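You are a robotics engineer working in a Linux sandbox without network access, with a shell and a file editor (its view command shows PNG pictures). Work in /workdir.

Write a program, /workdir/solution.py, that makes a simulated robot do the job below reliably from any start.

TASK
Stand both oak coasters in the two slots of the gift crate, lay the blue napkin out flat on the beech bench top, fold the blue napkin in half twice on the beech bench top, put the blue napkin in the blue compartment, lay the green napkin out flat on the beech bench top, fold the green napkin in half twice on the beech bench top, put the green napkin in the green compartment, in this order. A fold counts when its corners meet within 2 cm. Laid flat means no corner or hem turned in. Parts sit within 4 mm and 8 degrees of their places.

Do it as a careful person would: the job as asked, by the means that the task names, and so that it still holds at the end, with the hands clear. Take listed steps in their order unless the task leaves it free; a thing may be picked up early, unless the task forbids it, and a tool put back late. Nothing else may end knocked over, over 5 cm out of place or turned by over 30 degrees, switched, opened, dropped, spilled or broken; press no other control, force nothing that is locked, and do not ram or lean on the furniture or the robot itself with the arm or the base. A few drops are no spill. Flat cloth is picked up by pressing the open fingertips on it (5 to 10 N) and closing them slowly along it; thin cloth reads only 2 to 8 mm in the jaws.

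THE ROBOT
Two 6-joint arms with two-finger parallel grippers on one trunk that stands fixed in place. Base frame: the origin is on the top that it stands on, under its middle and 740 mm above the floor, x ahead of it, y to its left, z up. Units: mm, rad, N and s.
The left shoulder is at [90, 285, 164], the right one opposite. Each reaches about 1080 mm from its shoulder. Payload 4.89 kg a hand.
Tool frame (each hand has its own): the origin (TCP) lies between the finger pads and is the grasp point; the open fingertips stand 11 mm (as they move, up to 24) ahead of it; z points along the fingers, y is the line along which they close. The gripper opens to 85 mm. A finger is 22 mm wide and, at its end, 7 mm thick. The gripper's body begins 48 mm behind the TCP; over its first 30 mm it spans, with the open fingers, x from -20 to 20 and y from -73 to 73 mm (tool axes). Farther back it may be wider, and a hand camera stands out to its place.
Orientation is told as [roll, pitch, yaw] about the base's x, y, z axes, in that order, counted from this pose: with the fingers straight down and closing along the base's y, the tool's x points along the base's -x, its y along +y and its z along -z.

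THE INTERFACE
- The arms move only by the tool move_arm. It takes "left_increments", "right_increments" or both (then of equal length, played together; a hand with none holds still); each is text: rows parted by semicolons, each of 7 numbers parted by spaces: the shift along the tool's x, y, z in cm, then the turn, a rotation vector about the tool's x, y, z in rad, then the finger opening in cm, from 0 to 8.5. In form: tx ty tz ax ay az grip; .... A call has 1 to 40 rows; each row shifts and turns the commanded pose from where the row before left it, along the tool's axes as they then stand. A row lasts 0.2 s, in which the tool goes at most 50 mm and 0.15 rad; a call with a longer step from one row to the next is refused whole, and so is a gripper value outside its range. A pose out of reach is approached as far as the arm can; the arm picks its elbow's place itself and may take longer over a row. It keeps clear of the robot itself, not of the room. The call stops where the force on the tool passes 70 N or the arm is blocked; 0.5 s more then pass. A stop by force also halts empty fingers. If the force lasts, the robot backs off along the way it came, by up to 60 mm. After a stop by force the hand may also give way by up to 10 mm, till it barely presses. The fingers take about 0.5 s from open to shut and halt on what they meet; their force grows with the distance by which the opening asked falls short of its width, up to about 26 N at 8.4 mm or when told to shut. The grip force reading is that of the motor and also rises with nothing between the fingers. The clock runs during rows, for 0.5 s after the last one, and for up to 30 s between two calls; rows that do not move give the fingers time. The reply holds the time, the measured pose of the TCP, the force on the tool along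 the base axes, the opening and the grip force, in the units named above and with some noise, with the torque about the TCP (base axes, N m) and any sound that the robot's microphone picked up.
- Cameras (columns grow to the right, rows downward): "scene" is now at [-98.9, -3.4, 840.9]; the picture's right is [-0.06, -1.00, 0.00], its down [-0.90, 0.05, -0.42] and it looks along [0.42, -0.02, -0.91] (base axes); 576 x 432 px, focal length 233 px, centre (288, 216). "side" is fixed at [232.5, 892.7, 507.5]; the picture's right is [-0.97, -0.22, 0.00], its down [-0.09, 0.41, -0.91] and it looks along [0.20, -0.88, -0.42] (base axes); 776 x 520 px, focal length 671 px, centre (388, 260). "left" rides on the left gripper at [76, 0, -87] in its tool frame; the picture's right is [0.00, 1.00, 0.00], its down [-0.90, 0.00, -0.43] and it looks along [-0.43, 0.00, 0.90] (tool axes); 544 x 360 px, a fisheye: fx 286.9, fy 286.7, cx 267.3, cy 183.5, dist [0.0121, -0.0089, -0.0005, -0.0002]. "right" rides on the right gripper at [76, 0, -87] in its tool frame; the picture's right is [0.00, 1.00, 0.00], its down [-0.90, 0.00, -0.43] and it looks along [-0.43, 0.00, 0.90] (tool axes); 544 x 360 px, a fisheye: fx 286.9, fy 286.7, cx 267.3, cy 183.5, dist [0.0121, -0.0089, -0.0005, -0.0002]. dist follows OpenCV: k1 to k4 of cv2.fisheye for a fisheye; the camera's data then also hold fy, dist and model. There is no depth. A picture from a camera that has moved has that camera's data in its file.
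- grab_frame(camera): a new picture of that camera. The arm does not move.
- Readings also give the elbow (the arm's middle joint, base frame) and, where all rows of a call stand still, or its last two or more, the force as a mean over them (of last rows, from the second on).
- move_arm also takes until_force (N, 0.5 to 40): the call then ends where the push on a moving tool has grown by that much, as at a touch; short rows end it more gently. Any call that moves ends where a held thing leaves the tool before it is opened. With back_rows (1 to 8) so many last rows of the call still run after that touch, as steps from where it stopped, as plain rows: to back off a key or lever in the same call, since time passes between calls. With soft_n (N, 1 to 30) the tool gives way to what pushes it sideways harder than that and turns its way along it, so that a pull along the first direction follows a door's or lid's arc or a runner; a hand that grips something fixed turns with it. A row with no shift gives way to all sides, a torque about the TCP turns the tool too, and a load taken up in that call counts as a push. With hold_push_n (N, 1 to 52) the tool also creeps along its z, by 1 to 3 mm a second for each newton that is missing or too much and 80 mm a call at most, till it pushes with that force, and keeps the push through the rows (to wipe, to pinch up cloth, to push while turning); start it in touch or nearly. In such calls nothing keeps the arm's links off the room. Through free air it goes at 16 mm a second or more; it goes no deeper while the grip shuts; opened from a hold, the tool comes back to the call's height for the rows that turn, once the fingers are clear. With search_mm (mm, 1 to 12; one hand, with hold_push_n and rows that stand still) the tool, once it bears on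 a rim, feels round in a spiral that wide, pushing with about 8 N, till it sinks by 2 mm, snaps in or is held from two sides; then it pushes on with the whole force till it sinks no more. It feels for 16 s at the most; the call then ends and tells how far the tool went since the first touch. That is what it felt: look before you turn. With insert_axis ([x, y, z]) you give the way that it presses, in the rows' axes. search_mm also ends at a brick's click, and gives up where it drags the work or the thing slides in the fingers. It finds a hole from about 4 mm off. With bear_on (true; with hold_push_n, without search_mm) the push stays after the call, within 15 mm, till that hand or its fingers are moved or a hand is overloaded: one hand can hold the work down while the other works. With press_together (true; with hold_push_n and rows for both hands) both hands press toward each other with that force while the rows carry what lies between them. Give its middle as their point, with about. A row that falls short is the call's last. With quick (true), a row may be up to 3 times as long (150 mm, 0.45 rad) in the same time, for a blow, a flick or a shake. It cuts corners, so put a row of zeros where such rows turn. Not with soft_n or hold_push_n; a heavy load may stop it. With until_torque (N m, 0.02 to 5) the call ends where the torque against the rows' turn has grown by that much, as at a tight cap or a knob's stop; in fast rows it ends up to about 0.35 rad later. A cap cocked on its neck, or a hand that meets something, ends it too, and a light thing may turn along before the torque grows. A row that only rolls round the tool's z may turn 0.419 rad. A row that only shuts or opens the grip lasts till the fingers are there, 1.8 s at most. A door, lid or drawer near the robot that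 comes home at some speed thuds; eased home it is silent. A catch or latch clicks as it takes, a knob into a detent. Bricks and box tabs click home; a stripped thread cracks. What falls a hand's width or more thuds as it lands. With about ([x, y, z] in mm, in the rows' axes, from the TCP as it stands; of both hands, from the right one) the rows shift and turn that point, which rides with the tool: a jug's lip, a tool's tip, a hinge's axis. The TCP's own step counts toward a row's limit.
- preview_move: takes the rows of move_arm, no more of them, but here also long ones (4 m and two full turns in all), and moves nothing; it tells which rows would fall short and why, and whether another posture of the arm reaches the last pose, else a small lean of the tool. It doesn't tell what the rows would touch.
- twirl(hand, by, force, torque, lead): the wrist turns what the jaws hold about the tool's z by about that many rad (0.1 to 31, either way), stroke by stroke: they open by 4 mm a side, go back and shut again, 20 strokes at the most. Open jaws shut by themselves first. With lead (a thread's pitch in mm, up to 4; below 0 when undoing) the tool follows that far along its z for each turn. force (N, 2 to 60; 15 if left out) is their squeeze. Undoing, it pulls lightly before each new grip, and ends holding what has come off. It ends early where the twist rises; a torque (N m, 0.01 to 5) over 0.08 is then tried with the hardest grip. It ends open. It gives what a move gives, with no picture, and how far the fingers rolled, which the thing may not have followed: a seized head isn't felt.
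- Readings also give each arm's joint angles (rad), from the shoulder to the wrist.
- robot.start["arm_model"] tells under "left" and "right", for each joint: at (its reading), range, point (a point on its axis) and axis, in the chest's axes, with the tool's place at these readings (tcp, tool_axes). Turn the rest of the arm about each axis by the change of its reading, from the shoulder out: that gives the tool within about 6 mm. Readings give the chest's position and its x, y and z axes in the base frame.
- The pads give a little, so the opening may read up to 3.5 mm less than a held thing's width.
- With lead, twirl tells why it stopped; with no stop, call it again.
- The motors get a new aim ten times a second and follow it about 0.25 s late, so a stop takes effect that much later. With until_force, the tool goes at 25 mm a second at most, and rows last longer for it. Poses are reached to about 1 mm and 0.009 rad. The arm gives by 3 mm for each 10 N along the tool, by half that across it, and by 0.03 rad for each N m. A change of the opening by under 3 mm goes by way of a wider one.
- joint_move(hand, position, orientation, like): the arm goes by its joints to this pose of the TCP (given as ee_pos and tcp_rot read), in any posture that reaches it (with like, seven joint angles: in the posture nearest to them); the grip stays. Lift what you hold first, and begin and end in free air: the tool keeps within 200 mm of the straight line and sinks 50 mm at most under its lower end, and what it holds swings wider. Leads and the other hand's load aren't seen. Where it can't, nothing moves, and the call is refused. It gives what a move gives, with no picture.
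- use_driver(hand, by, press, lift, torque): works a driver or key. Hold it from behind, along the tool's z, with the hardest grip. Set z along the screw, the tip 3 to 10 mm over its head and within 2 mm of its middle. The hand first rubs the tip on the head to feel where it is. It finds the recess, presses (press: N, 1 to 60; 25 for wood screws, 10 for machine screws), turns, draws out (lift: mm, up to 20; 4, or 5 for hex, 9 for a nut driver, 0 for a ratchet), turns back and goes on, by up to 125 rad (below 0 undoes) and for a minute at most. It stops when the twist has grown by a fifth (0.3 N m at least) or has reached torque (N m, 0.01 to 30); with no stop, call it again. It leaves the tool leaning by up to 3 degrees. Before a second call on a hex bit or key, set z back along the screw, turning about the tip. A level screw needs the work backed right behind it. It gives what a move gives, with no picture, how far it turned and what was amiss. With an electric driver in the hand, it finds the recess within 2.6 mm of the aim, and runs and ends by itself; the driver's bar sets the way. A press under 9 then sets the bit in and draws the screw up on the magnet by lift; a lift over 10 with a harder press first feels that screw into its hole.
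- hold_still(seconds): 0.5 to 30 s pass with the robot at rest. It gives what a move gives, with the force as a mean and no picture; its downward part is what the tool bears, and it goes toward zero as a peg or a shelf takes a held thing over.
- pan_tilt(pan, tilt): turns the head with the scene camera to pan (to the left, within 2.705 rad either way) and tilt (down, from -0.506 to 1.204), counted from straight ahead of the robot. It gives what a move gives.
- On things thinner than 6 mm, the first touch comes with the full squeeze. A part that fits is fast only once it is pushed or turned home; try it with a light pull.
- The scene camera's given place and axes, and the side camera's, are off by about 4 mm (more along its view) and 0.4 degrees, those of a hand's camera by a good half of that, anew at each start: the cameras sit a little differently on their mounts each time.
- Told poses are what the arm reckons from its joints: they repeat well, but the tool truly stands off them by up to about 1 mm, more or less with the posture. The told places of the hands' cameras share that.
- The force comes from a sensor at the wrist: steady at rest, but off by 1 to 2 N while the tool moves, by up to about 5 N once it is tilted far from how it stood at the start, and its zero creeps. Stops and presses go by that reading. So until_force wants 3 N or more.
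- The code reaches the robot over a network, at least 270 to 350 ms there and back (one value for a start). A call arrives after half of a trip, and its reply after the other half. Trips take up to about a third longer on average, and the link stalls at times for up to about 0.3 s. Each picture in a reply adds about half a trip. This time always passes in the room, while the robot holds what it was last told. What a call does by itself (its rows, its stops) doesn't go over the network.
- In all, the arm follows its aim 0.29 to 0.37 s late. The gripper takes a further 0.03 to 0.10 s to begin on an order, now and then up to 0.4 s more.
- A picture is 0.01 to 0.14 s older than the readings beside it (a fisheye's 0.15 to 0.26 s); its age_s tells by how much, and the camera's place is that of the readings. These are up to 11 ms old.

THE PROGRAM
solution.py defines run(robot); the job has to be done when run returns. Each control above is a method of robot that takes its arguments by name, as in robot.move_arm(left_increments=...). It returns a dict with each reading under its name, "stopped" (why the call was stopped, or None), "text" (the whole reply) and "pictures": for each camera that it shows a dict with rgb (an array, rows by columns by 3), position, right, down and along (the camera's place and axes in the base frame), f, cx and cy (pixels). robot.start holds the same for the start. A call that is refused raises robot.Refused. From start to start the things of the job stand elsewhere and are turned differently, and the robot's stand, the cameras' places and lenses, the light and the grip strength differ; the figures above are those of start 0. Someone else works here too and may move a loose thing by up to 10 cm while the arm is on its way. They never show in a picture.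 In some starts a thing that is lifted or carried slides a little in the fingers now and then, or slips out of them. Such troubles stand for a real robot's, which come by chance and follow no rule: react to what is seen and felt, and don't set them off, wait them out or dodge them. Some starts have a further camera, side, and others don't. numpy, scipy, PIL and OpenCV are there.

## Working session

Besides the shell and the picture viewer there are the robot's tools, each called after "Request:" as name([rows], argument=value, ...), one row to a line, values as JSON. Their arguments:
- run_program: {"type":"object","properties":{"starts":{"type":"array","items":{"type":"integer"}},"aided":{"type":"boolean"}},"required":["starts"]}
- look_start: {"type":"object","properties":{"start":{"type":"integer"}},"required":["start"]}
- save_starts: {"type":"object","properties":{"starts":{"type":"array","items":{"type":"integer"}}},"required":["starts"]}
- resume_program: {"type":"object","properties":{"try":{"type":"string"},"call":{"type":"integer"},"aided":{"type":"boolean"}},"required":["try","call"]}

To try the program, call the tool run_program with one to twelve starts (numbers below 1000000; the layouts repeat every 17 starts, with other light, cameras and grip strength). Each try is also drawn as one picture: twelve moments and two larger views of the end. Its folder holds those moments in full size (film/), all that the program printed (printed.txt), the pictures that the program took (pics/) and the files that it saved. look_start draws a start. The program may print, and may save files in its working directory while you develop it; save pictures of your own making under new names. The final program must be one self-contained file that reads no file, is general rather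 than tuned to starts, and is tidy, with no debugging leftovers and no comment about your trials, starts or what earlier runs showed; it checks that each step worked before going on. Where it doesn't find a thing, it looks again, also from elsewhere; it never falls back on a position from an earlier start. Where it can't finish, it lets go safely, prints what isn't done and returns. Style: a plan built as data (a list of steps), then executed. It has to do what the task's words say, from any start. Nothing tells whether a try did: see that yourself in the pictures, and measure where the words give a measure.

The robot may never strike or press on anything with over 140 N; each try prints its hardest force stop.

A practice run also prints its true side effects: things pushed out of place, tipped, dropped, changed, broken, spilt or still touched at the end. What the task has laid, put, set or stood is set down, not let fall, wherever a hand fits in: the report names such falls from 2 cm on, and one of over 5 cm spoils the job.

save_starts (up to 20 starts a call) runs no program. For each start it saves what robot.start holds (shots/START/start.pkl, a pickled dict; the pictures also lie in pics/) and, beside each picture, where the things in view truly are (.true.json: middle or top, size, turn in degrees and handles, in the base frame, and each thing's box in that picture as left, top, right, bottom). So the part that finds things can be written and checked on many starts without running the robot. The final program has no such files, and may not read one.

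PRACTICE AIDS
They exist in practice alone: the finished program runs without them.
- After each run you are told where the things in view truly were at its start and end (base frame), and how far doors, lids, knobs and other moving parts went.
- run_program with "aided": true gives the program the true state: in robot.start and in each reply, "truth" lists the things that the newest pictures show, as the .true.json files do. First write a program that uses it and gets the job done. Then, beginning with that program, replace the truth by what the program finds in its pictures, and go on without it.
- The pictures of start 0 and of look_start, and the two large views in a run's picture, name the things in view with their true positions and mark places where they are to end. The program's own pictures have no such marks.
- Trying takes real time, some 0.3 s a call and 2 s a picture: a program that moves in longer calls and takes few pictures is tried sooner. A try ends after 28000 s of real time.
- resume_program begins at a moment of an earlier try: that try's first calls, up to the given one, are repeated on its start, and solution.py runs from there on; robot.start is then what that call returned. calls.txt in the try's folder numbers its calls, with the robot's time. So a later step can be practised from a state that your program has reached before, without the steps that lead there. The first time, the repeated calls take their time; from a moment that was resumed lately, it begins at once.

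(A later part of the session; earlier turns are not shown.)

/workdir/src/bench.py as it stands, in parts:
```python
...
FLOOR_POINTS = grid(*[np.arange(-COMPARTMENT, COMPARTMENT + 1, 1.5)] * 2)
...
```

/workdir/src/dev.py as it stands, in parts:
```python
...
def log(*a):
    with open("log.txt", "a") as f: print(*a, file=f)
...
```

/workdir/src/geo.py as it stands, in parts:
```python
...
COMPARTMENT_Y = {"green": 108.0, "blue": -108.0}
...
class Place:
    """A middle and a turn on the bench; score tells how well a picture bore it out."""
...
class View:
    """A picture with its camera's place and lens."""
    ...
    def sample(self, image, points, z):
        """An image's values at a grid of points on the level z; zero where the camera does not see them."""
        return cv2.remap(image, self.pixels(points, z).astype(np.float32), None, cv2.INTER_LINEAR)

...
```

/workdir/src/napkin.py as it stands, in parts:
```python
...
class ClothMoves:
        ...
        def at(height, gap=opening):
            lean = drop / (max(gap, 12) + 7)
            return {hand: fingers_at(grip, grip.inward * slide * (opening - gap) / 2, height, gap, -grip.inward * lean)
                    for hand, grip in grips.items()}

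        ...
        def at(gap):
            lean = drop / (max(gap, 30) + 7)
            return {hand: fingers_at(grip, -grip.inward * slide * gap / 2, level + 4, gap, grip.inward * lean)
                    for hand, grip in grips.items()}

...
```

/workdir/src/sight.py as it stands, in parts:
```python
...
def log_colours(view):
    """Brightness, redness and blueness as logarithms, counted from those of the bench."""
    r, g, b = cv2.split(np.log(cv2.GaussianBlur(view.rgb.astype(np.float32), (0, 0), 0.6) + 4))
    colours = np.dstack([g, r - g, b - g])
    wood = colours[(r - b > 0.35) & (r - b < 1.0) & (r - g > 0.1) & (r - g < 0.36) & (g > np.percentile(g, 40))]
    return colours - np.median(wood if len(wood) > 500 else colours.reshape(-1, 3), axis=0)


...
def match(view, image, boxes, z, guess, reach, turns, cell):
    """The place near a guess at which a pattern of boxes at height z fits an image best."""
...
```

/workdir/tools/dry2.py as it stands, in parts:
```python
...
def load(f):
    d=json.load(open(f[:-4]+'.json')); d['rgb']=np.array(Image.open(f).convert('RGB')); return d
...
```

```bash
cd /workdir && for s in 99 101 105 98 96 107; do echo "== $s"; awk -v s=$s '/^VAR/{n++} /^T flat/{f[n]=1} ((n==1&&(s==99||s==105))||(n==2&&s!=99&&s!=105))&&!f[n]' runs/047_start$s/log.txt | grep "^seen\|^hems\|^tip\|SMOOTH\|STROKE\|TROUBLE\|ASTRAY\|STOP\|^take" | sed 's/ t [0-9.]*  TRUE/ T/; s/, /,/g; s/\.0\b//g' | cut -c1-215; done
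```

```text
== 99
seen area 0.21 quad [[342,-271],[539,-350],[475,-250],[411,-178]] sides [213. 119.  96. 116.] dents [40. 40. 40. 40.] T [([[453,-302,1],[528,-297,2],[520,-264,9],[360,-245,1]],0.23,60)]
hems []  lays 0
tip 1.1 right [ 358.3 -253.9] yaw 1.51
take: length 291 tip [ 25.6 -29.8] spot [-52.5  -5.6] costs [47,-161] cross -0.97
taken t 86.8 L [298,-109,314] o1.7 f[0,1,2] R [344,-161,538] o2 f[0,0,0] TRUE [([[304,-121,304],[335,-208,219],[375,-110,357],[354,-171,513]],0.13,540)]
seen area 0.87 quad [[86,-168],[278,-213],[340,22],[100,83]] sides [197. 243. 248. 251.] dents [8. 3. 8. 8.] T [([[104,86,2],[344,27,1],[284,-221,1],[115,-154,9]],0.9,21)]
hems [(1.3,[[252,-185],[304,11]]),(1.8,[[112,47],[313,-4]])] square lays 0
seen area 0.90 quad [[100,-175],[338,-190],[352,50],[106,50]] sides [238. 241. 246. 226.] dents [5. 3. 7. 8.] T [([[355,54,2],[350,-194,1],[93,-176,1],[108,57,1]],0.94,12)]
SMOOTH
seen area 0.94 quad [[104,-184],[343,-196],[351,53],[110,54]] sides [239. 249. 241. 238.] dents [7. 4. 2. 7.] T [([[354,57,2],[351,-198,1],[96,-182,2],[106,64,2]],0.96,7)]
hems [(0.8,[[312,-175],[318,34]]),(1.4,[[130,22],[331,21]])] square lays 1
seen area 0.88 quad [[101,45],[97,-183],[344,-175],[339,51]] sides [228. 247. 226. 238.] dents [3. 6. 6. 3.] T [([[345,-179,1],[97,-195,1],[100,51,3],[347,54,2]],0.9,17)]
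SMOOTH
seen area 0.93 quad [[107,50],[100,-190],[342,-187],[341,61]] sides [240. 242. 248. 235.] dents [4. 3. 3. 4.] T [([[348,-188,3],[97,-199,1],[98,48,1],[346,65,1]],0.96,7)]
hems [(0.9,[[309,41],[310,-167]]),(2.2,[[128,19],[323,28]])] square lays 2
seen area 0.89 quad [[101,-40],[341,-58],[349,191],[101,167]] sides [241. 249. 250. 207.] dents [3. 8. 8. 2.] T [([[346,193,4],[348,-62,1],[97,-47,1],[94,174,1]],0.92,13)]
== 101
seen area 0.22 quad [[393,174],[528,85],[589,179],[410,225]] sides [162. 112. 184.  53.] dents [ 6. 13. 13.  5.] T [([[509,146,4],[587,144,1],[554,157,63],[383,181,1]],0.25,63)]
hems []  lays 0
tip 0.7 left [402.8 184.3] yaw -1.44
take: length 303 tip [-17.6   2.1] spot [-42.4 -32.6] costs [-5,-100] cross 0.40
taken t 412.9 L [347,160,538] o1.9 f[0,-1,0] R [293,115,300] o1.5 f[2,0,1] TRUE [([[385,137,310],[312,164,201],[326,231,327],[349,159,513]],0.13,529)]
seen area 0.64 quad [[-20,-45],[182,-178],[318,29],[116,162]] sides [241. 247. 241. 247.] dents [124.  18.  16. 124.] T [([[313,24,12],[194,-168,1],[200,-47,1],[121,138,13]],0.66,20)]
hems [(3.5,[[127,114],[277,6]]),(5.7,[[177,-129],[275,21]])]  lays 0
ASTRAY left [ 138.4 -160.   265. ] [ 138.1 -150.1  263.2] t: 468.8
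seen area 0.91 quad [[92,-41],[331,-65],[342,177],[94,189]] sides [240. 243. 248. 230.] dents [ 6.  6. 18. 18.] T [([[343,184,2],[337,-63,1],[87,-48,8],[109,178,19]],0.92,19)]
SMOOTH
seen area 0.92 quad [[94,-45],[328,-68],[335,181],[95,193]] sides [236. 249. 241. 238.] dents [ 5.  5. 12. 12.] T [([[341,186,2],[335,-67,1],[88,-44,10],[109,187,6]],0.95,10)]
hems [(1.1,[[297,-47],[303,162]]),(2.4,[[117,-15],[312,-34]])] square lays 1
seen area 0.89 quad [[114,46],[106,-187],[349,-176],[354,50]] sides [233. 243. 226. 240.] dents [ 3.  1. 15. 15.] T [([[352,-185,2],[103,-193,1],[113,51,9],[349,31,6]],0.91,15)]
SMOOTH
seen area 0.91 quad [[110,-186],[352,-187],[360,60],[126,50]] sides [242. 247. 234. 237.] dents [ 4. 13. 13.  2.] T [([[357,-187,1],[106,-189,2],[119,52,9],[350,45,7]],0.94,9)]
== 105
seen area 0.22 quad [[343,-368],[511,-441],[521,-347],[396,-298]] sides [184.  95. 134.  88.] dents [18. 18. 19. 19.] T [([[453,-402,1],[528,-397,2],[520,-364,9],[360,-345,1]],0.23,60)]
hems []  lays 0
tip 1.2 right [ 358.4 -352. ] yaw -1.63
take: length 303 tip [-4.6 -1.2] spot [ 48.2 -28.3] costs [-107,-11] cross 0.50
taken t 88.3 L [290,-114,301] o2 f[0,1,4] R [345,-160,538] o1.6 f[0,0,0] TRUE [([[255,-143,312],[341,-181,210],[363,-90,348],[346,-158,502]],0.12,537)]
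seen area 0.74 quad [[95,83],[76,-177],[311,-74],[208,174]] sides [261. 257. 269. 145.] dents [43. 43. 18. 18.] T [([[175,53,1],[211,159,1],[315,-76,1],[128,-119,8]],0.71,26)]
hems [(1,[[189,125],[275,-70]]),(4.6,[[122,-118],[282,-54]])]  lays 0
seen area 0.96 quad [[97,-45],[347,-61],[349,186],[101,195]] sides [251. 247. 248. 239.] dents [10. 10. 13. 13.] T [([[99,-43,1],[111,170,1],[352,185,1],[342,-42,29]],0.92,29)]
SMOOTH
seen area 0.99 quad [[99,-42],[344,-68],[348,192],[98,201]] sides [247. 260. 250. 243.] dents [11. 11. 14. 14.] T [([[99,-42,1],[112,177,1],[351,190,1],[341,-49,25]],0.95,25)]
hems [(2.5,[[122,-13],[327,-34]]),(3.2,[[312,-48],[316,173]])] square lays 1
seen area 0.94 quad [[83,57],[98,-189],[348,-147],[335,72]] sides [246. 254. 220. 252.] dents [11.  6.  3. 11.] T [([[103,-186,2],[97,37,1],[336,72,1],[348,-154,4]],0.9,15)]
SMOOTH
seen area 1.01 quad [[80,63],[101,-186],[350,-166],[332,87]] sides [249. 250. 254. 253.] dents [15.  2.  4. 15.] T [([[105,-187,3],[97,39,1],[335,85,1],[352,-166,2]],0.97,8)]
== 98
seen area 0.25 quad [[366,139],[536,89],[570,177],[385,223]] sides [177.  94. 191.  85.] dents [32. 32. 18. 18.] T [([[474,151,1],[578,165,2],[533,169,29],[357,148,1]],0.24,52)]
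hems []  lays 0
tip 1 left [374.  154.7] yaw -1.24
take: length 309 tip [ 9.6 -5.4] spot [-48.5 -12.5] costs [22,-131] cross 0.70
taken t 385.5 L [345,161,537] o2 f[0,0,0] R [293,119,294] o2 f[-2,-4,2] TRUE [([[380,141,308],[341,172,192],[328,208,314],[349,161,512]],0.13,528)]
seen area 0.72 quad [[109,-181],[212,-147],[323,66],[96,170]] sides [109. 240. 249. 351.] dents [66.  4. 15. 66.] T [([[321,66,7],[207,-158,4],[163,-64,1],[115,145,8]],0.72,19)]
hems [(0.9,[[187,-125],[283,60]]),(3.2,[[122,130],[289,44]])]  lays 0
seen area 0.80 quad [[94,-9],[99,-191],[351,-182],[335,39]] sides [182. 252. 221. 247.] dents [ 5.  5. 21. 21.] T [([[354,-183,1],[101,-196,2],[86,-6,13],[317,14,11]],0.79,20)]
hems [(5.5,[[116,-34],[293,-0]]),(6.3,[[112,-37],[320,-22]])]  lays 1
seen area 0.92 quad [[100,-44],[350,-50],[364,196],[113,172]] sides [250. 247. 252. 217.] dents [ 4. 20. 20.  4.] T [([[354,-50,3],[101,-46,4],[110,182,1],[343,177,14]],0.91,15)]
SMOOTH
seen area 0.95 quad [[96,-29],[346,-51],[366,206],[117,189]] sides [251. 258. 250. 219.] dents [ 4. 22. 22.  2.] T [([[349,-48,2],[93,-33,3],[111,196,1],[344,183,11]],0.94,13)]
STROKE left [365.8 206.3] dent 22
seen area 0.96 quad [[100,-27],[350,-46],[372,212],[120,192]] sides [250. 259. 253. 219.] dents [3. 8. 8. 2.] T [([[353,-44,1],[98,-31,3],[115,195,1],[366,204,15]],0.95,15)]
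STROKE left [372.2 212.4] dent 8
seen area 0.92 quad [[132,1],[379,-17],[401,232],[150,213]] sides [247. 250. 251. 214.] dents [4. 4. 9. 1.] T [([[384,-14,1],[130,-3,3],[146,221,1],[394,232,15]],0.9,16)]
hems [(0.9,[[349,6],[367,215]]),(1.1,[[154,31],[361,16]])] square lays 2
seen area 0.94 quad [[96,-185],[355,-185],[368,32],[126,66]] sides [258. 217. 244. 253.] dents [8. 1. 1. 8.] T [([[100,-183,1],[122,68,4],[366,37,8],[354,-186,9]],0.92,21)]
== 96
seen area 0.29 quad [[369,309],[556,223],[575,331],[420,400]] sides [206. 110. 170. 104.] dents [31. 31. 23. 23.] T [([[484,291,1],[560,274,1],[576,318,4],[365,326,1]],0.29,56)]
hems []  lays 0
tip 1.4 left [381.6 329.2] yaw 1.59
take: length 291 tip [  1.5 -23.1] spot [26.5 37.5] costs [-133,41] cross -0.75
taken t 480.1 L [345,157,535] o1.7 f[0,0,-1] R [323,100,311] o2 f[2,3,2] TRUE [([[388,170,288],[329,174,212],[283,140,346],[352,159,516]],0.12,534)]
seen area 0.58 quad [[72,-121],[175,-169],[260,53],[91,138]] sides [114. 238. 189. 260.] dents [ 5.  5. 12.  8.] T [([[186,-49,1],[175,-168,1],[264,64,1],[126,127,15]],0.58,31)]
hems [(1.4,[[153,-135],[226,56]])]  lays 0
TROUBLE the pinch did not catch the cloth
seen area 0.60 quad [[78,-128],[185,-177],[268,53],[95,136]] sides [117. 245. 191. 264.] dents [ 5.  5. 11. 11.] T [([[192,-56,1],[184,-177,1],[270,61,1],[129,123,16]],0.6,28)]
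hems []  lays 0
tip 0.4 right [ 177.4 -159.5] yaw 0.40
take: length 315 tip [ -6.4 -24.7] spot [41.1 26.7] costs [-133,40] cross 0.75
taken t 602.8 L [321,-96,287] o1.7 f[0,1,-2] R [345,-158,538] o2 f[0,0,0] TRUE [([[266,-190,317],[345,-157,513],[377,-137,307],[392,-143,218]],0.13,528)]
seen area 0.60 quad [[99,113],[116,-160],[286,-61],[200,157]] sides [273. 197. 235. 111.] dents [ 9.  9. 11. 11.] T [([[287,-71,1],[138,-145,1],[198,83,1],[191,137,13]],0.59,20)]
hems [(4,[[181,115],[251,-64]]),(7.2,[[155,116],[251,-68]])]  lays 0
seen area 0.91 quad [[89,-38],[334,-66],[347,188],[100,176]] sides [247. 255. 247. 215.] dents [18. 18.  8.  8.] T [([[342,185,4],[318,-45,12],[83,-38,4],[111,166,14]],0.89,18)]
== 107
seen area 0.29 quad [[414,236],[534,208],[572,327],[379,358]] sides [123. 125. 196. 127.] dents [22. 22. 21. 21.] T [([[479,252,1],[568,334,1],[537,301,23],[394,321,1]],0.29,55)]
hems []  lays 0
tip 1 left [549.5 322.9] yaw -0.86
take: length 255 tip [ -8.1 -32.1] spot [ 11.2 -12. ] costs [-118,28] cross -0.92
taken t 406 L [344,158,535] o2.3 f[0,0,0] R [321,134,316] o2.1 f[2,-1,-2] TRUE [([[319,128,261],[407,201,459],[321,97,402],[325,164,252]],0.11,520)]
seen area 0.33 quad [[98,-130],[212,-85],[163,117],[109,128]] sides [123. 208.  55. 258.] dents [13. 13.  2. 12.] T [([[104,-123,6],[199,95,3],[197,41,27],[135,-132,1]],0.35,29)]
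hems []  lays 0
tip 0.6 right [203.4 -62.9] yaw 1.28
take: length 243 tip [ 36.8 -22.4] spot [50.4 24.2] costs [-115,40] cross 0.60
taken t 480.7 L [335,-88,330] o2.1 f[-1,-1,4] R [346,-160,537] o2.3 f[0,0,0] TRUE [([[342,-225,440],[374,-147,268],[378,-148,267],[363,-214,445]],0.09,537)]
seen area 0.46 quad [[54,-124],[170,-146],[204,105],[91,112]] sides [118. 253. 113. 239.] dents [3. 4. 4. 4.] T [([[71,-111,1],[187,101,1],[210,102,1],[172,-147,1]],0.46,25)]
hems [(1.9,[[141,-122],[174,85]])]  lays 0
seen area 0.57 quad [[127,-1],[89,-189],[380,-164],[309,-10]] sides [192. 292. 169. 182.] dents [34. 26. 46. 47.] T [([[195,21,1],[347,-132,1],[358,-169,1],[105,-189,1]],0.57,27)]
hems []  lays 1
tip 0.4 left [193.5   2.9] yaw 0.04
take: length 330 tip [ -2.8 -25.2] spot [12.5 28. ] costs [-137,63] cross -0.73
STOP stopped in row 1 (right hand): the held thing left the tool; the commanded pose is now the measured one
taken t 598.5 L [345,158,539] o1.7 f[0,0,0] R [334,114,272] o1.7 f[2,-1,-1] TRUE [([[342,157,519],[344,180,295],[349,174,178],[328,205,301]],0.1,526)]
seen area 0.74 quad [[83,-113],[208,-177],[309,46],[116,164]] sides [141. 244. 227. 280.] dents [8. 7. 8. 8.] T [([[116,155,10],[167,-74,5],[210,-178,1],[321,45,1]],0.73,22)]
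```

```bash
cd /workdir && cat > tools/land2.py <<'E'
import sys,re,glob,numpy as np,json
f=lambda v:','.join('%d'%round(x) for x in v)
for d in sorted(glob.glob('/workdir/runs/%s_*'%sys.argv[1]),key=lambda d:int(d.split('start')[1])):
    naps=[]
    for l in open(d+'/log.txt'):
        if l.startswith('VAR'): naps.append(dict(name=d.split('start')[1]+l[4],var=l[l.index('{'):].strip()))
        m=re.match(r'T ([a-z ]+) (\[\[.*\]\]) gap (\d+) open (\S+) (\S+)',l)
        if m: naps[-1][m[1]]=np.array(eval(m[2]),float)
        if l.startswith('open hand'): naps[-1]['s']=1 if 'left' in l else -1
        if l.startswith('near'): naps[-1]['seen']=np.array([float(x) for x in re.findall(r'-?\d+\.\d*',l)]).reshape(4,2)
    for n in naps:
        if 'ironed' not in n: continue
        s=n['s']; h=n['halved'][:,:2]; v=n['seen']
        k=(v[2]+v[3]-v[0]-v[1]); k/=np.linalg.norm(k); w=np.array([-k[1],k[0]])*s
        un=(v[0]-v[1])/np.linalg.norm(v[0]-v[1]); uf=(v[2]-v[3])/np.linalg.norm(v[2]-v[3])
        line='%s yaw %4.1f skewN %4.1f F %4.1f seenN-NB,NT %3.0f %3.0f seenF-FB,FT %3.0f %3.0f| NB,NT,FT lateral:'%(n['name'].rjust(4),np.degrees(np.arctan2(k[1],k[0])),np.degrees(un@k),np.degrees(uf@k),(v[0]-h[0])@w,(v[0]-h[1])@w,(v[2]-h[2])@w,(v[2]-h[3])@w)
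        for t in('gripped',): line+=' grip %s'%f((n[t][:,:2]-h)@w)
        for t in('landed','turned','ironed'): c=n[t][:,:2]; line+=' %s %s'%(t[:4],f((c[[0,1,3]]-c[2])@w))
        print(line,re.sub(r"[{}' ]|\.0",'',n['var'])[:9],'di'+(re.findall(r"drop_iron': (\d)",n['var'])+['2'])[0])
E
python3 tools/land2.py 047
```

```text
 96b yaw -0.7 skewN -1.3 F  0.6 seenN-NB,NT   6   1 seenF-FB,FT   2   2| NB,NT,FT lateral: grip 2,0,2,1 land -3,0,-1 turn -4,4,-1 iron -6,1,-1  di2
 96g yaw  1.3 skewN 11.7 F  3.4 seenN-NB,NT  10  40 seenF-FB,FT   1  15| NB,NT,FT lateral: grip -11,-8,2,4 land 2,-23,-2 turn 3,-19,-3 iron 8,-14,0 open2:48, di0
 97b yaw -4.8 skewN -2.6 F  0.9 seenN-NB,NT   4  -1 seenF-FB,FT   0   1| NB,NT,FT lateral: grip -2,0,5,5 land -11,-3,-1 turn -13,-10,0 iron -10,-11,0 open2:57, di2
 97g yaw  0.1 skewN -1.6 F  2.1 seenN-NB,NT  -1   0 seenF-FB,FT   2   1| NB,NT,FT lateral: grip -2,-6,2,2 land 2,-4,2 turn 4,-3,2 iron 2,-2,1 open2:36, di0
 98b yaw -6.1 skewN -2.5 F  2.6 seenN-NB,NT   0   2 seenF-FB,FT   2  15| NB,NT,FT lateral: grip -5,1,1,2 land 0,4,-8 turn -2,8,-9 iron 3,10,-8 open2:48, di2
 98g yaw -2.8 skewN -2.6 F -4.1 seenN-NB,NT   5  -5 seenF-FB,FT  -3  31| NB,NT,FT lateral: grip 2,-13,0,3 land -17,-25,-29 turn -20,-20,-29 iron -15,-10,-30 drop_iron di0
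100b yaw -4.2 skewN -1.4 F  6.7 seenN-NB,NT  -2  -0 seenF-FB,FT   1  16| NB,NT,FT lateral: grip -12,-13,2,6 land -7,-7,-10 turn -7,-3,-11 iron -8,1,-13 drop_iron di0
100g yaw -0.2 skewN -0.7 F  1.0 seenN-NB,NT  -0   0 seenF-FB,FT   1  -2| NB,NT,FT lateral: grip -3,-4,3,3 land -10,-2,3 turn -5,-4,2 iron -1,-3,3 open2:36, di4
101b yaw -6.8 skewN -2.0 F  3.2 seenN-NB,NT   2  -0 seenF-FB,FT  -2   0| NB,NT,FT lateral: grip -4,1,1,0 land -7,1,-4 turn -9,2,-4 iron -10,0,-3 open2:57, di0
101g yaw  1.0 skewN -3.0 F  2.0 seenN-NB,NT  -3  -2 seenF-FB,FT  -3  14| NB,NT,FT lateral: grip 1,-2,2,2 land 6,0,-18 turn 1,2,-18 iron -11,-3,-17 drop_iron di4
102b yaw -0.5 skewN -2.2 F  3.1 seenN-NB,NT   0   1 seenF-FB,FT   2   4| NB,NT,FT lateral: grip -4,3,2,3 land -22,4,0 turn -20,2,0 iron -18,-3,1 open2:48, di0
102g yaw -0.8 skewN -3.7 F  3.1 seenN-NB,NT   3   0 seenF-FB,FT   2   2| NB,NT,FT lateral: grip -2,-1,4,4 land -6,-1,0 turn -5,3,0 iron -10,0,0 open2:57, di4
103b yaw -2.2 skewN -0.6 F  1.0 seenN-NB,NT   2   3 seenF-FB,FT   1   1| NB,NT,FT lateral: grip 0,-8,1,1 land 2,-7,0 turn 3,0,1 iron 2,0,2 open2:36, di0
103g yaw  2.4 skewN -0.5 F  3.0 seenN-NB,NT  -2  -3 seenF-FB,FT  -3   2| NB,NT,FT lateral: grip -4,-1,0,0 land 1,5,-5 turn -4,5,-5 iron 12,12,-1 open2:48, di4
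104b yaw -2.0 skewN -6.6 F  1.7 seenN-NB,NT   7  -3 seenF-FB,FT  -1  -3| NB,NT,FT lateral: grip 3,4,-2,-3 land -37,7,2 turn -37,2,1 iron -71,5,2 drop_iron di4
104g yaw  0.5 skewN -3.0 F  2.2 seenN-NB,NT   1  -1 seenF-FB,FT  -2   0| NB,NT,FT lateral: grip 2,2,2,2 land 1,1,-1 turn -3,1,-2 iron 3,8,-2  di2
105b yaw  4.7 skewN  1.2 F  2.6 seenN-NB,NT   0  20 seenF-FB,FT   1  11| NB,NT,FT lateral: grip -6,-7,3,6 land 2,-18,-9 turn 1,-15,-8 iron 2,-6,-8 open2:57, di4
105g yaw -1.3 skewN -0.8 F -0.5 seenN-NB,NT   0  18 seenF-FB,FT  -1   6| NB,NT,FT lateral: grip -3,2,1,1 land -5,-18,-6 turn -3,-17,-6 iron -7,-15,-6 open2:57, di2
106b yaw -2.6 skewN -2.3 F  2.5 seenN-NB,NT   3   0 seenF-FB,FT   2  -1| NB,NT,FT lateral: grip 3,1,4,3 land -6,-13,0 turn -4,-4,0 iron -9,-5,0 open2:48, di4
106g yaw  0.3 skewN -1.2 F  1.0 seenN-NB,NT  -3   8 seenF-FB,FT   5   5| NB,NT,FT lateral: grip 2,-1,-2,1 land 10,5,3 turn 6,3,2 iron 9,7,7 open2:48, di2
107b yaw -2.0 skewN -1.1 F  0.1 seenN-NB,NT   1  -0 seenF-FB,FT   0  -0| NB,NT,FT lateral: grip -3,0,1,1 land -76,1,0 turn -72,0,0 iron -100,0,1 open2:36, di4
```

```bash
cd /workdir && grep -A12 "ACT fold again" runs/047_start99/log.txt | cut -c1-330; n=$(grep "ACT fold again" runs/047_start99/log.txt | awk '{print $NF}'); sed -n "$((n+1)),$((n+4))p" runs/047_start99/calls.txt | cut -c1-200
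```

```text
ACT fold again napkin t 341.2 call 131
near (array([106.9, -78.5]), array([98.3, 50.4])) far (array([353.7, -67.1]), array([346.1,  52.9]))
STOP stopped in row 15 (right hand): the force on the tool passed its limit at 70 N (the readings are from after the stop); the commanded pose is now the measured one
TROUBLE stopped in row 15 (right hand): the force on the tool passed its limit at 70 N (the readings are from after the stop); the commanded pose is now the measured one
seen area 0.47 quad [[100, 43], [107, -79], [350, -69], [343, 50]] sides [122. 244. 120. 243.] dents [15. 15.  5.  5.] t 359.9  TRUE [([[354,-70,1],[342,-74,4],[98,-51,1],[112,-78,4]],0.5,15.0)]
132 346.3 s move_arm
133 347.8 s move_arm
134 351.6 s move_arm
135 357.2 s move_arm
```

```bash
cd /workdir && cat > tools/verdicts.py <<'E'
import sys,re,glob,numpy as np
for d in sorted(glob.glob('/workdir/runs/%s_*'%sys.argv[1]),key=lambda d:int(d.split('start')[1])):
    line=''
    for l in open(d+'/log.txt'):
        if l.startswith('VAR'):
            if line: print(line)
            line=(d.split('start')[1]+l[4]).rjust(4)
        if l.startswith('seen'): seen=re.sub(r'\.|\s+(?=\s)','',re.search(r'sides (\[.*?\]) dents (\[.*?\])',l)[0]).replace('sides ','').replace('dents ','')
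        if l.startswith('contents'): seen=l[9:l.index(' t ')].replace('.','')
        m=re.match(r'T ([a-z ]+) (\[\[.*\]\]) gap (\d+)',l)
        if m:
            c=np.array(eval(m[2]),float)[:,:2]; g=max(np.linalg.norm(a-b) for a in c for b in c)
            if m[1]=='halved': g=max(np.linalg.norm(c[0]-c[1]),np.linalg.norm(c[2]-c[3]))
            if m[1] in('halved','quartered','stowed'): line+=' |%s g%d'%(seen,g)
        if l.startswith('is_'): line+=' '+l.split()[1][0]
    print(line)
E
python3 tools/verdicts.py 047
```

```text
 96b |[251 126 256 127] [0 5 5 3] g5 T |[126 126 125 127] [2 4 4 3] g8 T T |area 20978 box [168 168 168 168] at [-0  9] g3
 96g |[250 121 265 131] [13 7 15 15] g51 F |[135 115 132 127] [ 9 25 25 9] g40 F T |area 26547 box [168 166 168 166] at [-1  3] g59
 97b |[251 126 245 116] [7 3 1 7] g8 T |[129 131 126 125] [8 8 3 3] g12 T T |area 26838 box [168 168 168 168] at [2 0] g23
 97g |[249 124 257 123] [1 3 3 3] g6 T |[124 136 97 124] [5 5 2 3] g17 F T |area 27052 box [165 168 165 168] at [3 1] g59
 98b |[254 123 242 116] [7 7 3 5] g13 T |[123 129 128 124] [2 9 9 1] g19 T T |area 23057 box [168 168 168 168] at [-6  4] g31
 98g |[261 138 259 118] [6 8 8 6] g34 F |[127 127 142 124] [2 6 6 3] g33 F T |area 27600 box [168 168 168 168] at [-0  2] g28
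 99b |[123 251 119 249] [6 6 5 5] g32 T
100b |[265 124 244 125] [11 11 1 2] g17 F |[129 94 137 120] [4 3 8 8] g65 F T |area 26478 box [168 168 168 168] at [-2 -2] g19
100g |[250 124 254 126] [1 3 5 5] g3 T |[128 124 126 125] [3 3 2 2] g24 T T |area 25655 box [168 168 168 168] at [ 1 -4] g22
101b |[254 120 243 122] [7 5 1 7] g5 T |[122 125 125 123] [3 3 3 3] g28 T T |area 25171 box [168 168 168 168] at [3 4] g33
101g |[119 242 121 253] [ 4 1 10 10] g18 T |[123 124 126 123] [4 7 7 4] g16 T T |area 25559 box [168 168 168 168] at [-6  2] g24
102b |[260 130 249 114] [4 3 2 4] g3 T |[128 107 131 108] [3 4 4 2] g44 F T |area 22781 box [167 168 167 168] at [-2  3] g29
102g |[248 124 264 123] [2 6 6 6] g15 F |[119 128 133 129] [3 9 9 3] g12 T T |area 26862 box [168 168 168 168] at [-1  2] g7
103b |[251 122 248 124] [4 4 2 4] g3 T |[124 126 125 125] [3 3 3 3] g21 T T |area 26186 box [165 168 165 168] at [ 2 -4] g47
103g |[111 246 128 255] [4 3 6 6] g7 F |[123 126 137 129] [ 2 15 15 5] g16 F T |area 27715 box [168 168 168 168] at [0 0] g12
104b |[260 126 240 117] [12 3 1 12] g13 T |[135 125 118 124] [5 3 2 5] g152 T T |area 22930 box [168 168 168 168] at [-3 11] g154
104g |[120 244 122 256] [5 2 6 6] g9 T |[127 132 123 122] [9 9 2 2] g11 T T |area 26497 box [168 168 168 168] at [-2  2] g6
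105b |[124 255 121 258] [5 4 5 5] g24 T |[128 123 135 129] [3 3 6 6] g14 T T |area 26321 box [168 168 168 168] at [ 2 -1] g28
105g |[256 121 254 127] [4 2 2 4] g18 T |[130 126 130 130] [2 4 4 3] g20 T T |area 24307 box [168 168 168 168] at [ 1 -1] g26
106b |[249 122 260 122] [1 3 6 6] g9 T |[124 124 128 127] [4 2 4 4] g25 T T |area 23961 box [168 166 168 166] at [3 6] g32
106g |[250 128 256 122] [1 6 6 1] g12 T |[124 133 137 133] [ 3 16 16 9] g18 F T |area 27340 box [168 168 168 168] at [0 1] g19
107b |[254 124 250 125] [4 4 1 3] g5 T |[125 125 125 127] [2 2 2 2] g147 T T |area 26940 box [168 167 168 167] at [ 0 -2] g155
107g
```

```bash
cd /workdir && cat > tools/changes.py <<'E'
import sys,glob,numpy as np,cv2
from PIL import Image
fs=sorted(glob.glob('/workdir/runs/%s_*/change_*.npy'%sys.argv[1]))
tiles=[]
for f in fs:
    c=np.load(f); im=np.clip(128+c*300,0,255).astype(np.uint8); im=cv2.resize(im[::-1,::-1],None,fx=1.5,fy=1.5)
    cv2.putText(im,f.split('start')[1][:3].strip('/')+f.split('change_')[1][0]+' %.2f %.2f'%(np.median(c[35:80,35:80]),np.median(c[4:8])),(2,10),0,0.38,255); tiles.append(im)
tiles+=[tiles[0]*0]*(-len(tiles)%7)
Image.fromarray(np.vstack([np.hstack(tiles[i:i+7]) for i in range(0,len(tiles),7)])).save('view/a.png')
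E
python3 tools/changes.py 047
```

```text
(no output)
```

View /workdir/view/a.png

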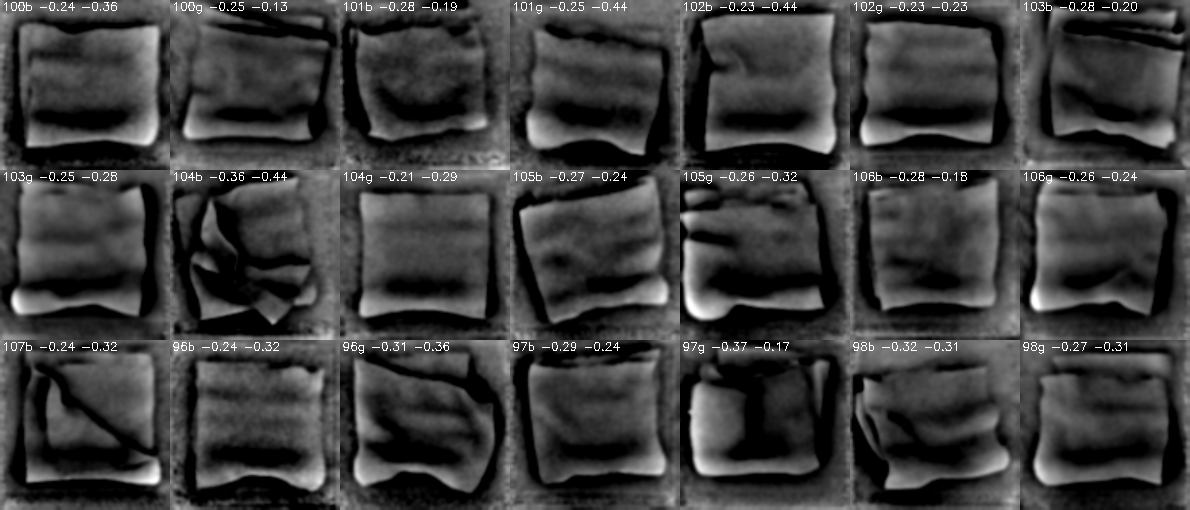

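```bash
cd /workdir && cat > tools/floors.py <<'E'
import sys,glob,json,numpy as np,cv2
from PIL import Image
sys.path.insert(0,'/workdir/src')
from bench import *
for d in sorted(glob.glob('/workdir/runs/%s_*'%sys.argv[1])):
    fs=sorted(glob.glob(d+'/snaps/*lookatcrate_left.png')); out=[]; base=None
    for f in fs[1:]:
        j=json.load(open(f[:-3]+'json')); j['rgb']=np.array(Image.open(f).convert('RGB')); v=View(j)
        t=[t for t in j['truth'] if t['name']=='plywood gift crate'][0]; c=Place(t['centre'][:2],0); L=log_colours(v)
        b={k:v.sample(L,Place(c.at([0,y]),0).at(FLOOR_POINTS),10) for k,y in COMPARTMENT_Y.items()}
        if j['t']<60: base=b; continue
        out.append(' '.join('%s %5.2f (%5.2f %5.2f) sd %.2f'%(k[0],*np.median((b[k]-base[k])[30:85,30:85],axis=(0,1)),cv2.GaussianBlur((b[k]-base[k])[...,0],(0,0),1)[6:-6,6:-6].std()) for k in('blue','green')))
    print(d.split('start')[1],' | '.join(out))
E
python3 tools/floors.py 047
```

```text
100 b -0.24 (-0.19  0.06) sd 0.18 g -0.01 (-0.00  0.00) sd 0.02 | b -0.26 (-0.18  0.06) sd 0.17 g -0.25 (-0.05 -0.09) sd 0.16
101 b -0.28 (-0.13  0.06) sd 0.15 g -0.02 (-0.00  0.00) sd 0.02 | b -0.30 (-0.14  0.06) sd 0.15 g -0.25 (-0.03 -0.18) sd 0.18
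102 b -0.24 (-0.07  0.03) sd 0.21 g -0.02 ( 0.01 -0.00) sd 0.02 | b -0.26 (-0.08  0.03) sd 0.21 g -0.23 (-0.02 -0.07) sd 0.17
103 b -0.28 (-0.08  0.06) sd 0.17 g -0.02 ( 0.00  0.00) sd 0.01 | b -0.31 (-0.10  0.06) sd 0.17 g -0.24 (-0.02 -0.08) sd 0.17
104 b -0.34 (-0.17  0.07) sd 0.20 g -0.02 (-0.00 -0.00) sd 0.01 | b -0.37 (-0.18  0.07) sd 0.21 g -0.22 (-0.02 -0.09) sd 0.15
105 b -0.26 (-0.10  0.04) sd 0.17 g -0.02 ( 0.00 -0.00) sd 0.01 | b -0.28 (-0.10  0.04) sd 0.17 g -0.26 (-0.04 -0.11) sd 0.20
106 b -0.26 (-0.11  0.05) sd 0.14 g -0.01 (-0.00  0.00) sd 0.01 | b -0.29 (-0.11  0.05) sd 0.14 g -0.25 (-0.02 -0.06) sd 0.18
107 b -0.24 (-0.09  0.05) sd 0.18 g -0.02 (-0.00  0.00) sd 0.01
96 b -0.25 (-0.16  0.05) sd 0.17 g -0.01 (-0.00  0.00) sd 0.02 | b -0.27 (-0.15  0.04) sd 0.17 g -0.32 (-0.04 -0.20) sd 0.19
97 b -0.28 (-0.13  0.05) sd 0.15 g -0.03 (-0.00 -0.01) sd 0.01 | b -0.31 (-0.12  0.04) sd 0.14 g -0.33 (-0.03 -0.20) sd 0.22
98 b -0.32 (-0.11  0.05) sd 0.18 g -0.02 (-0.01 -0.00) sd 0.01 | b -0.35 (-0.12  0.05) sd 0.18 g -0.27 (-0.04 -0.14) sd 0.16
99 
```

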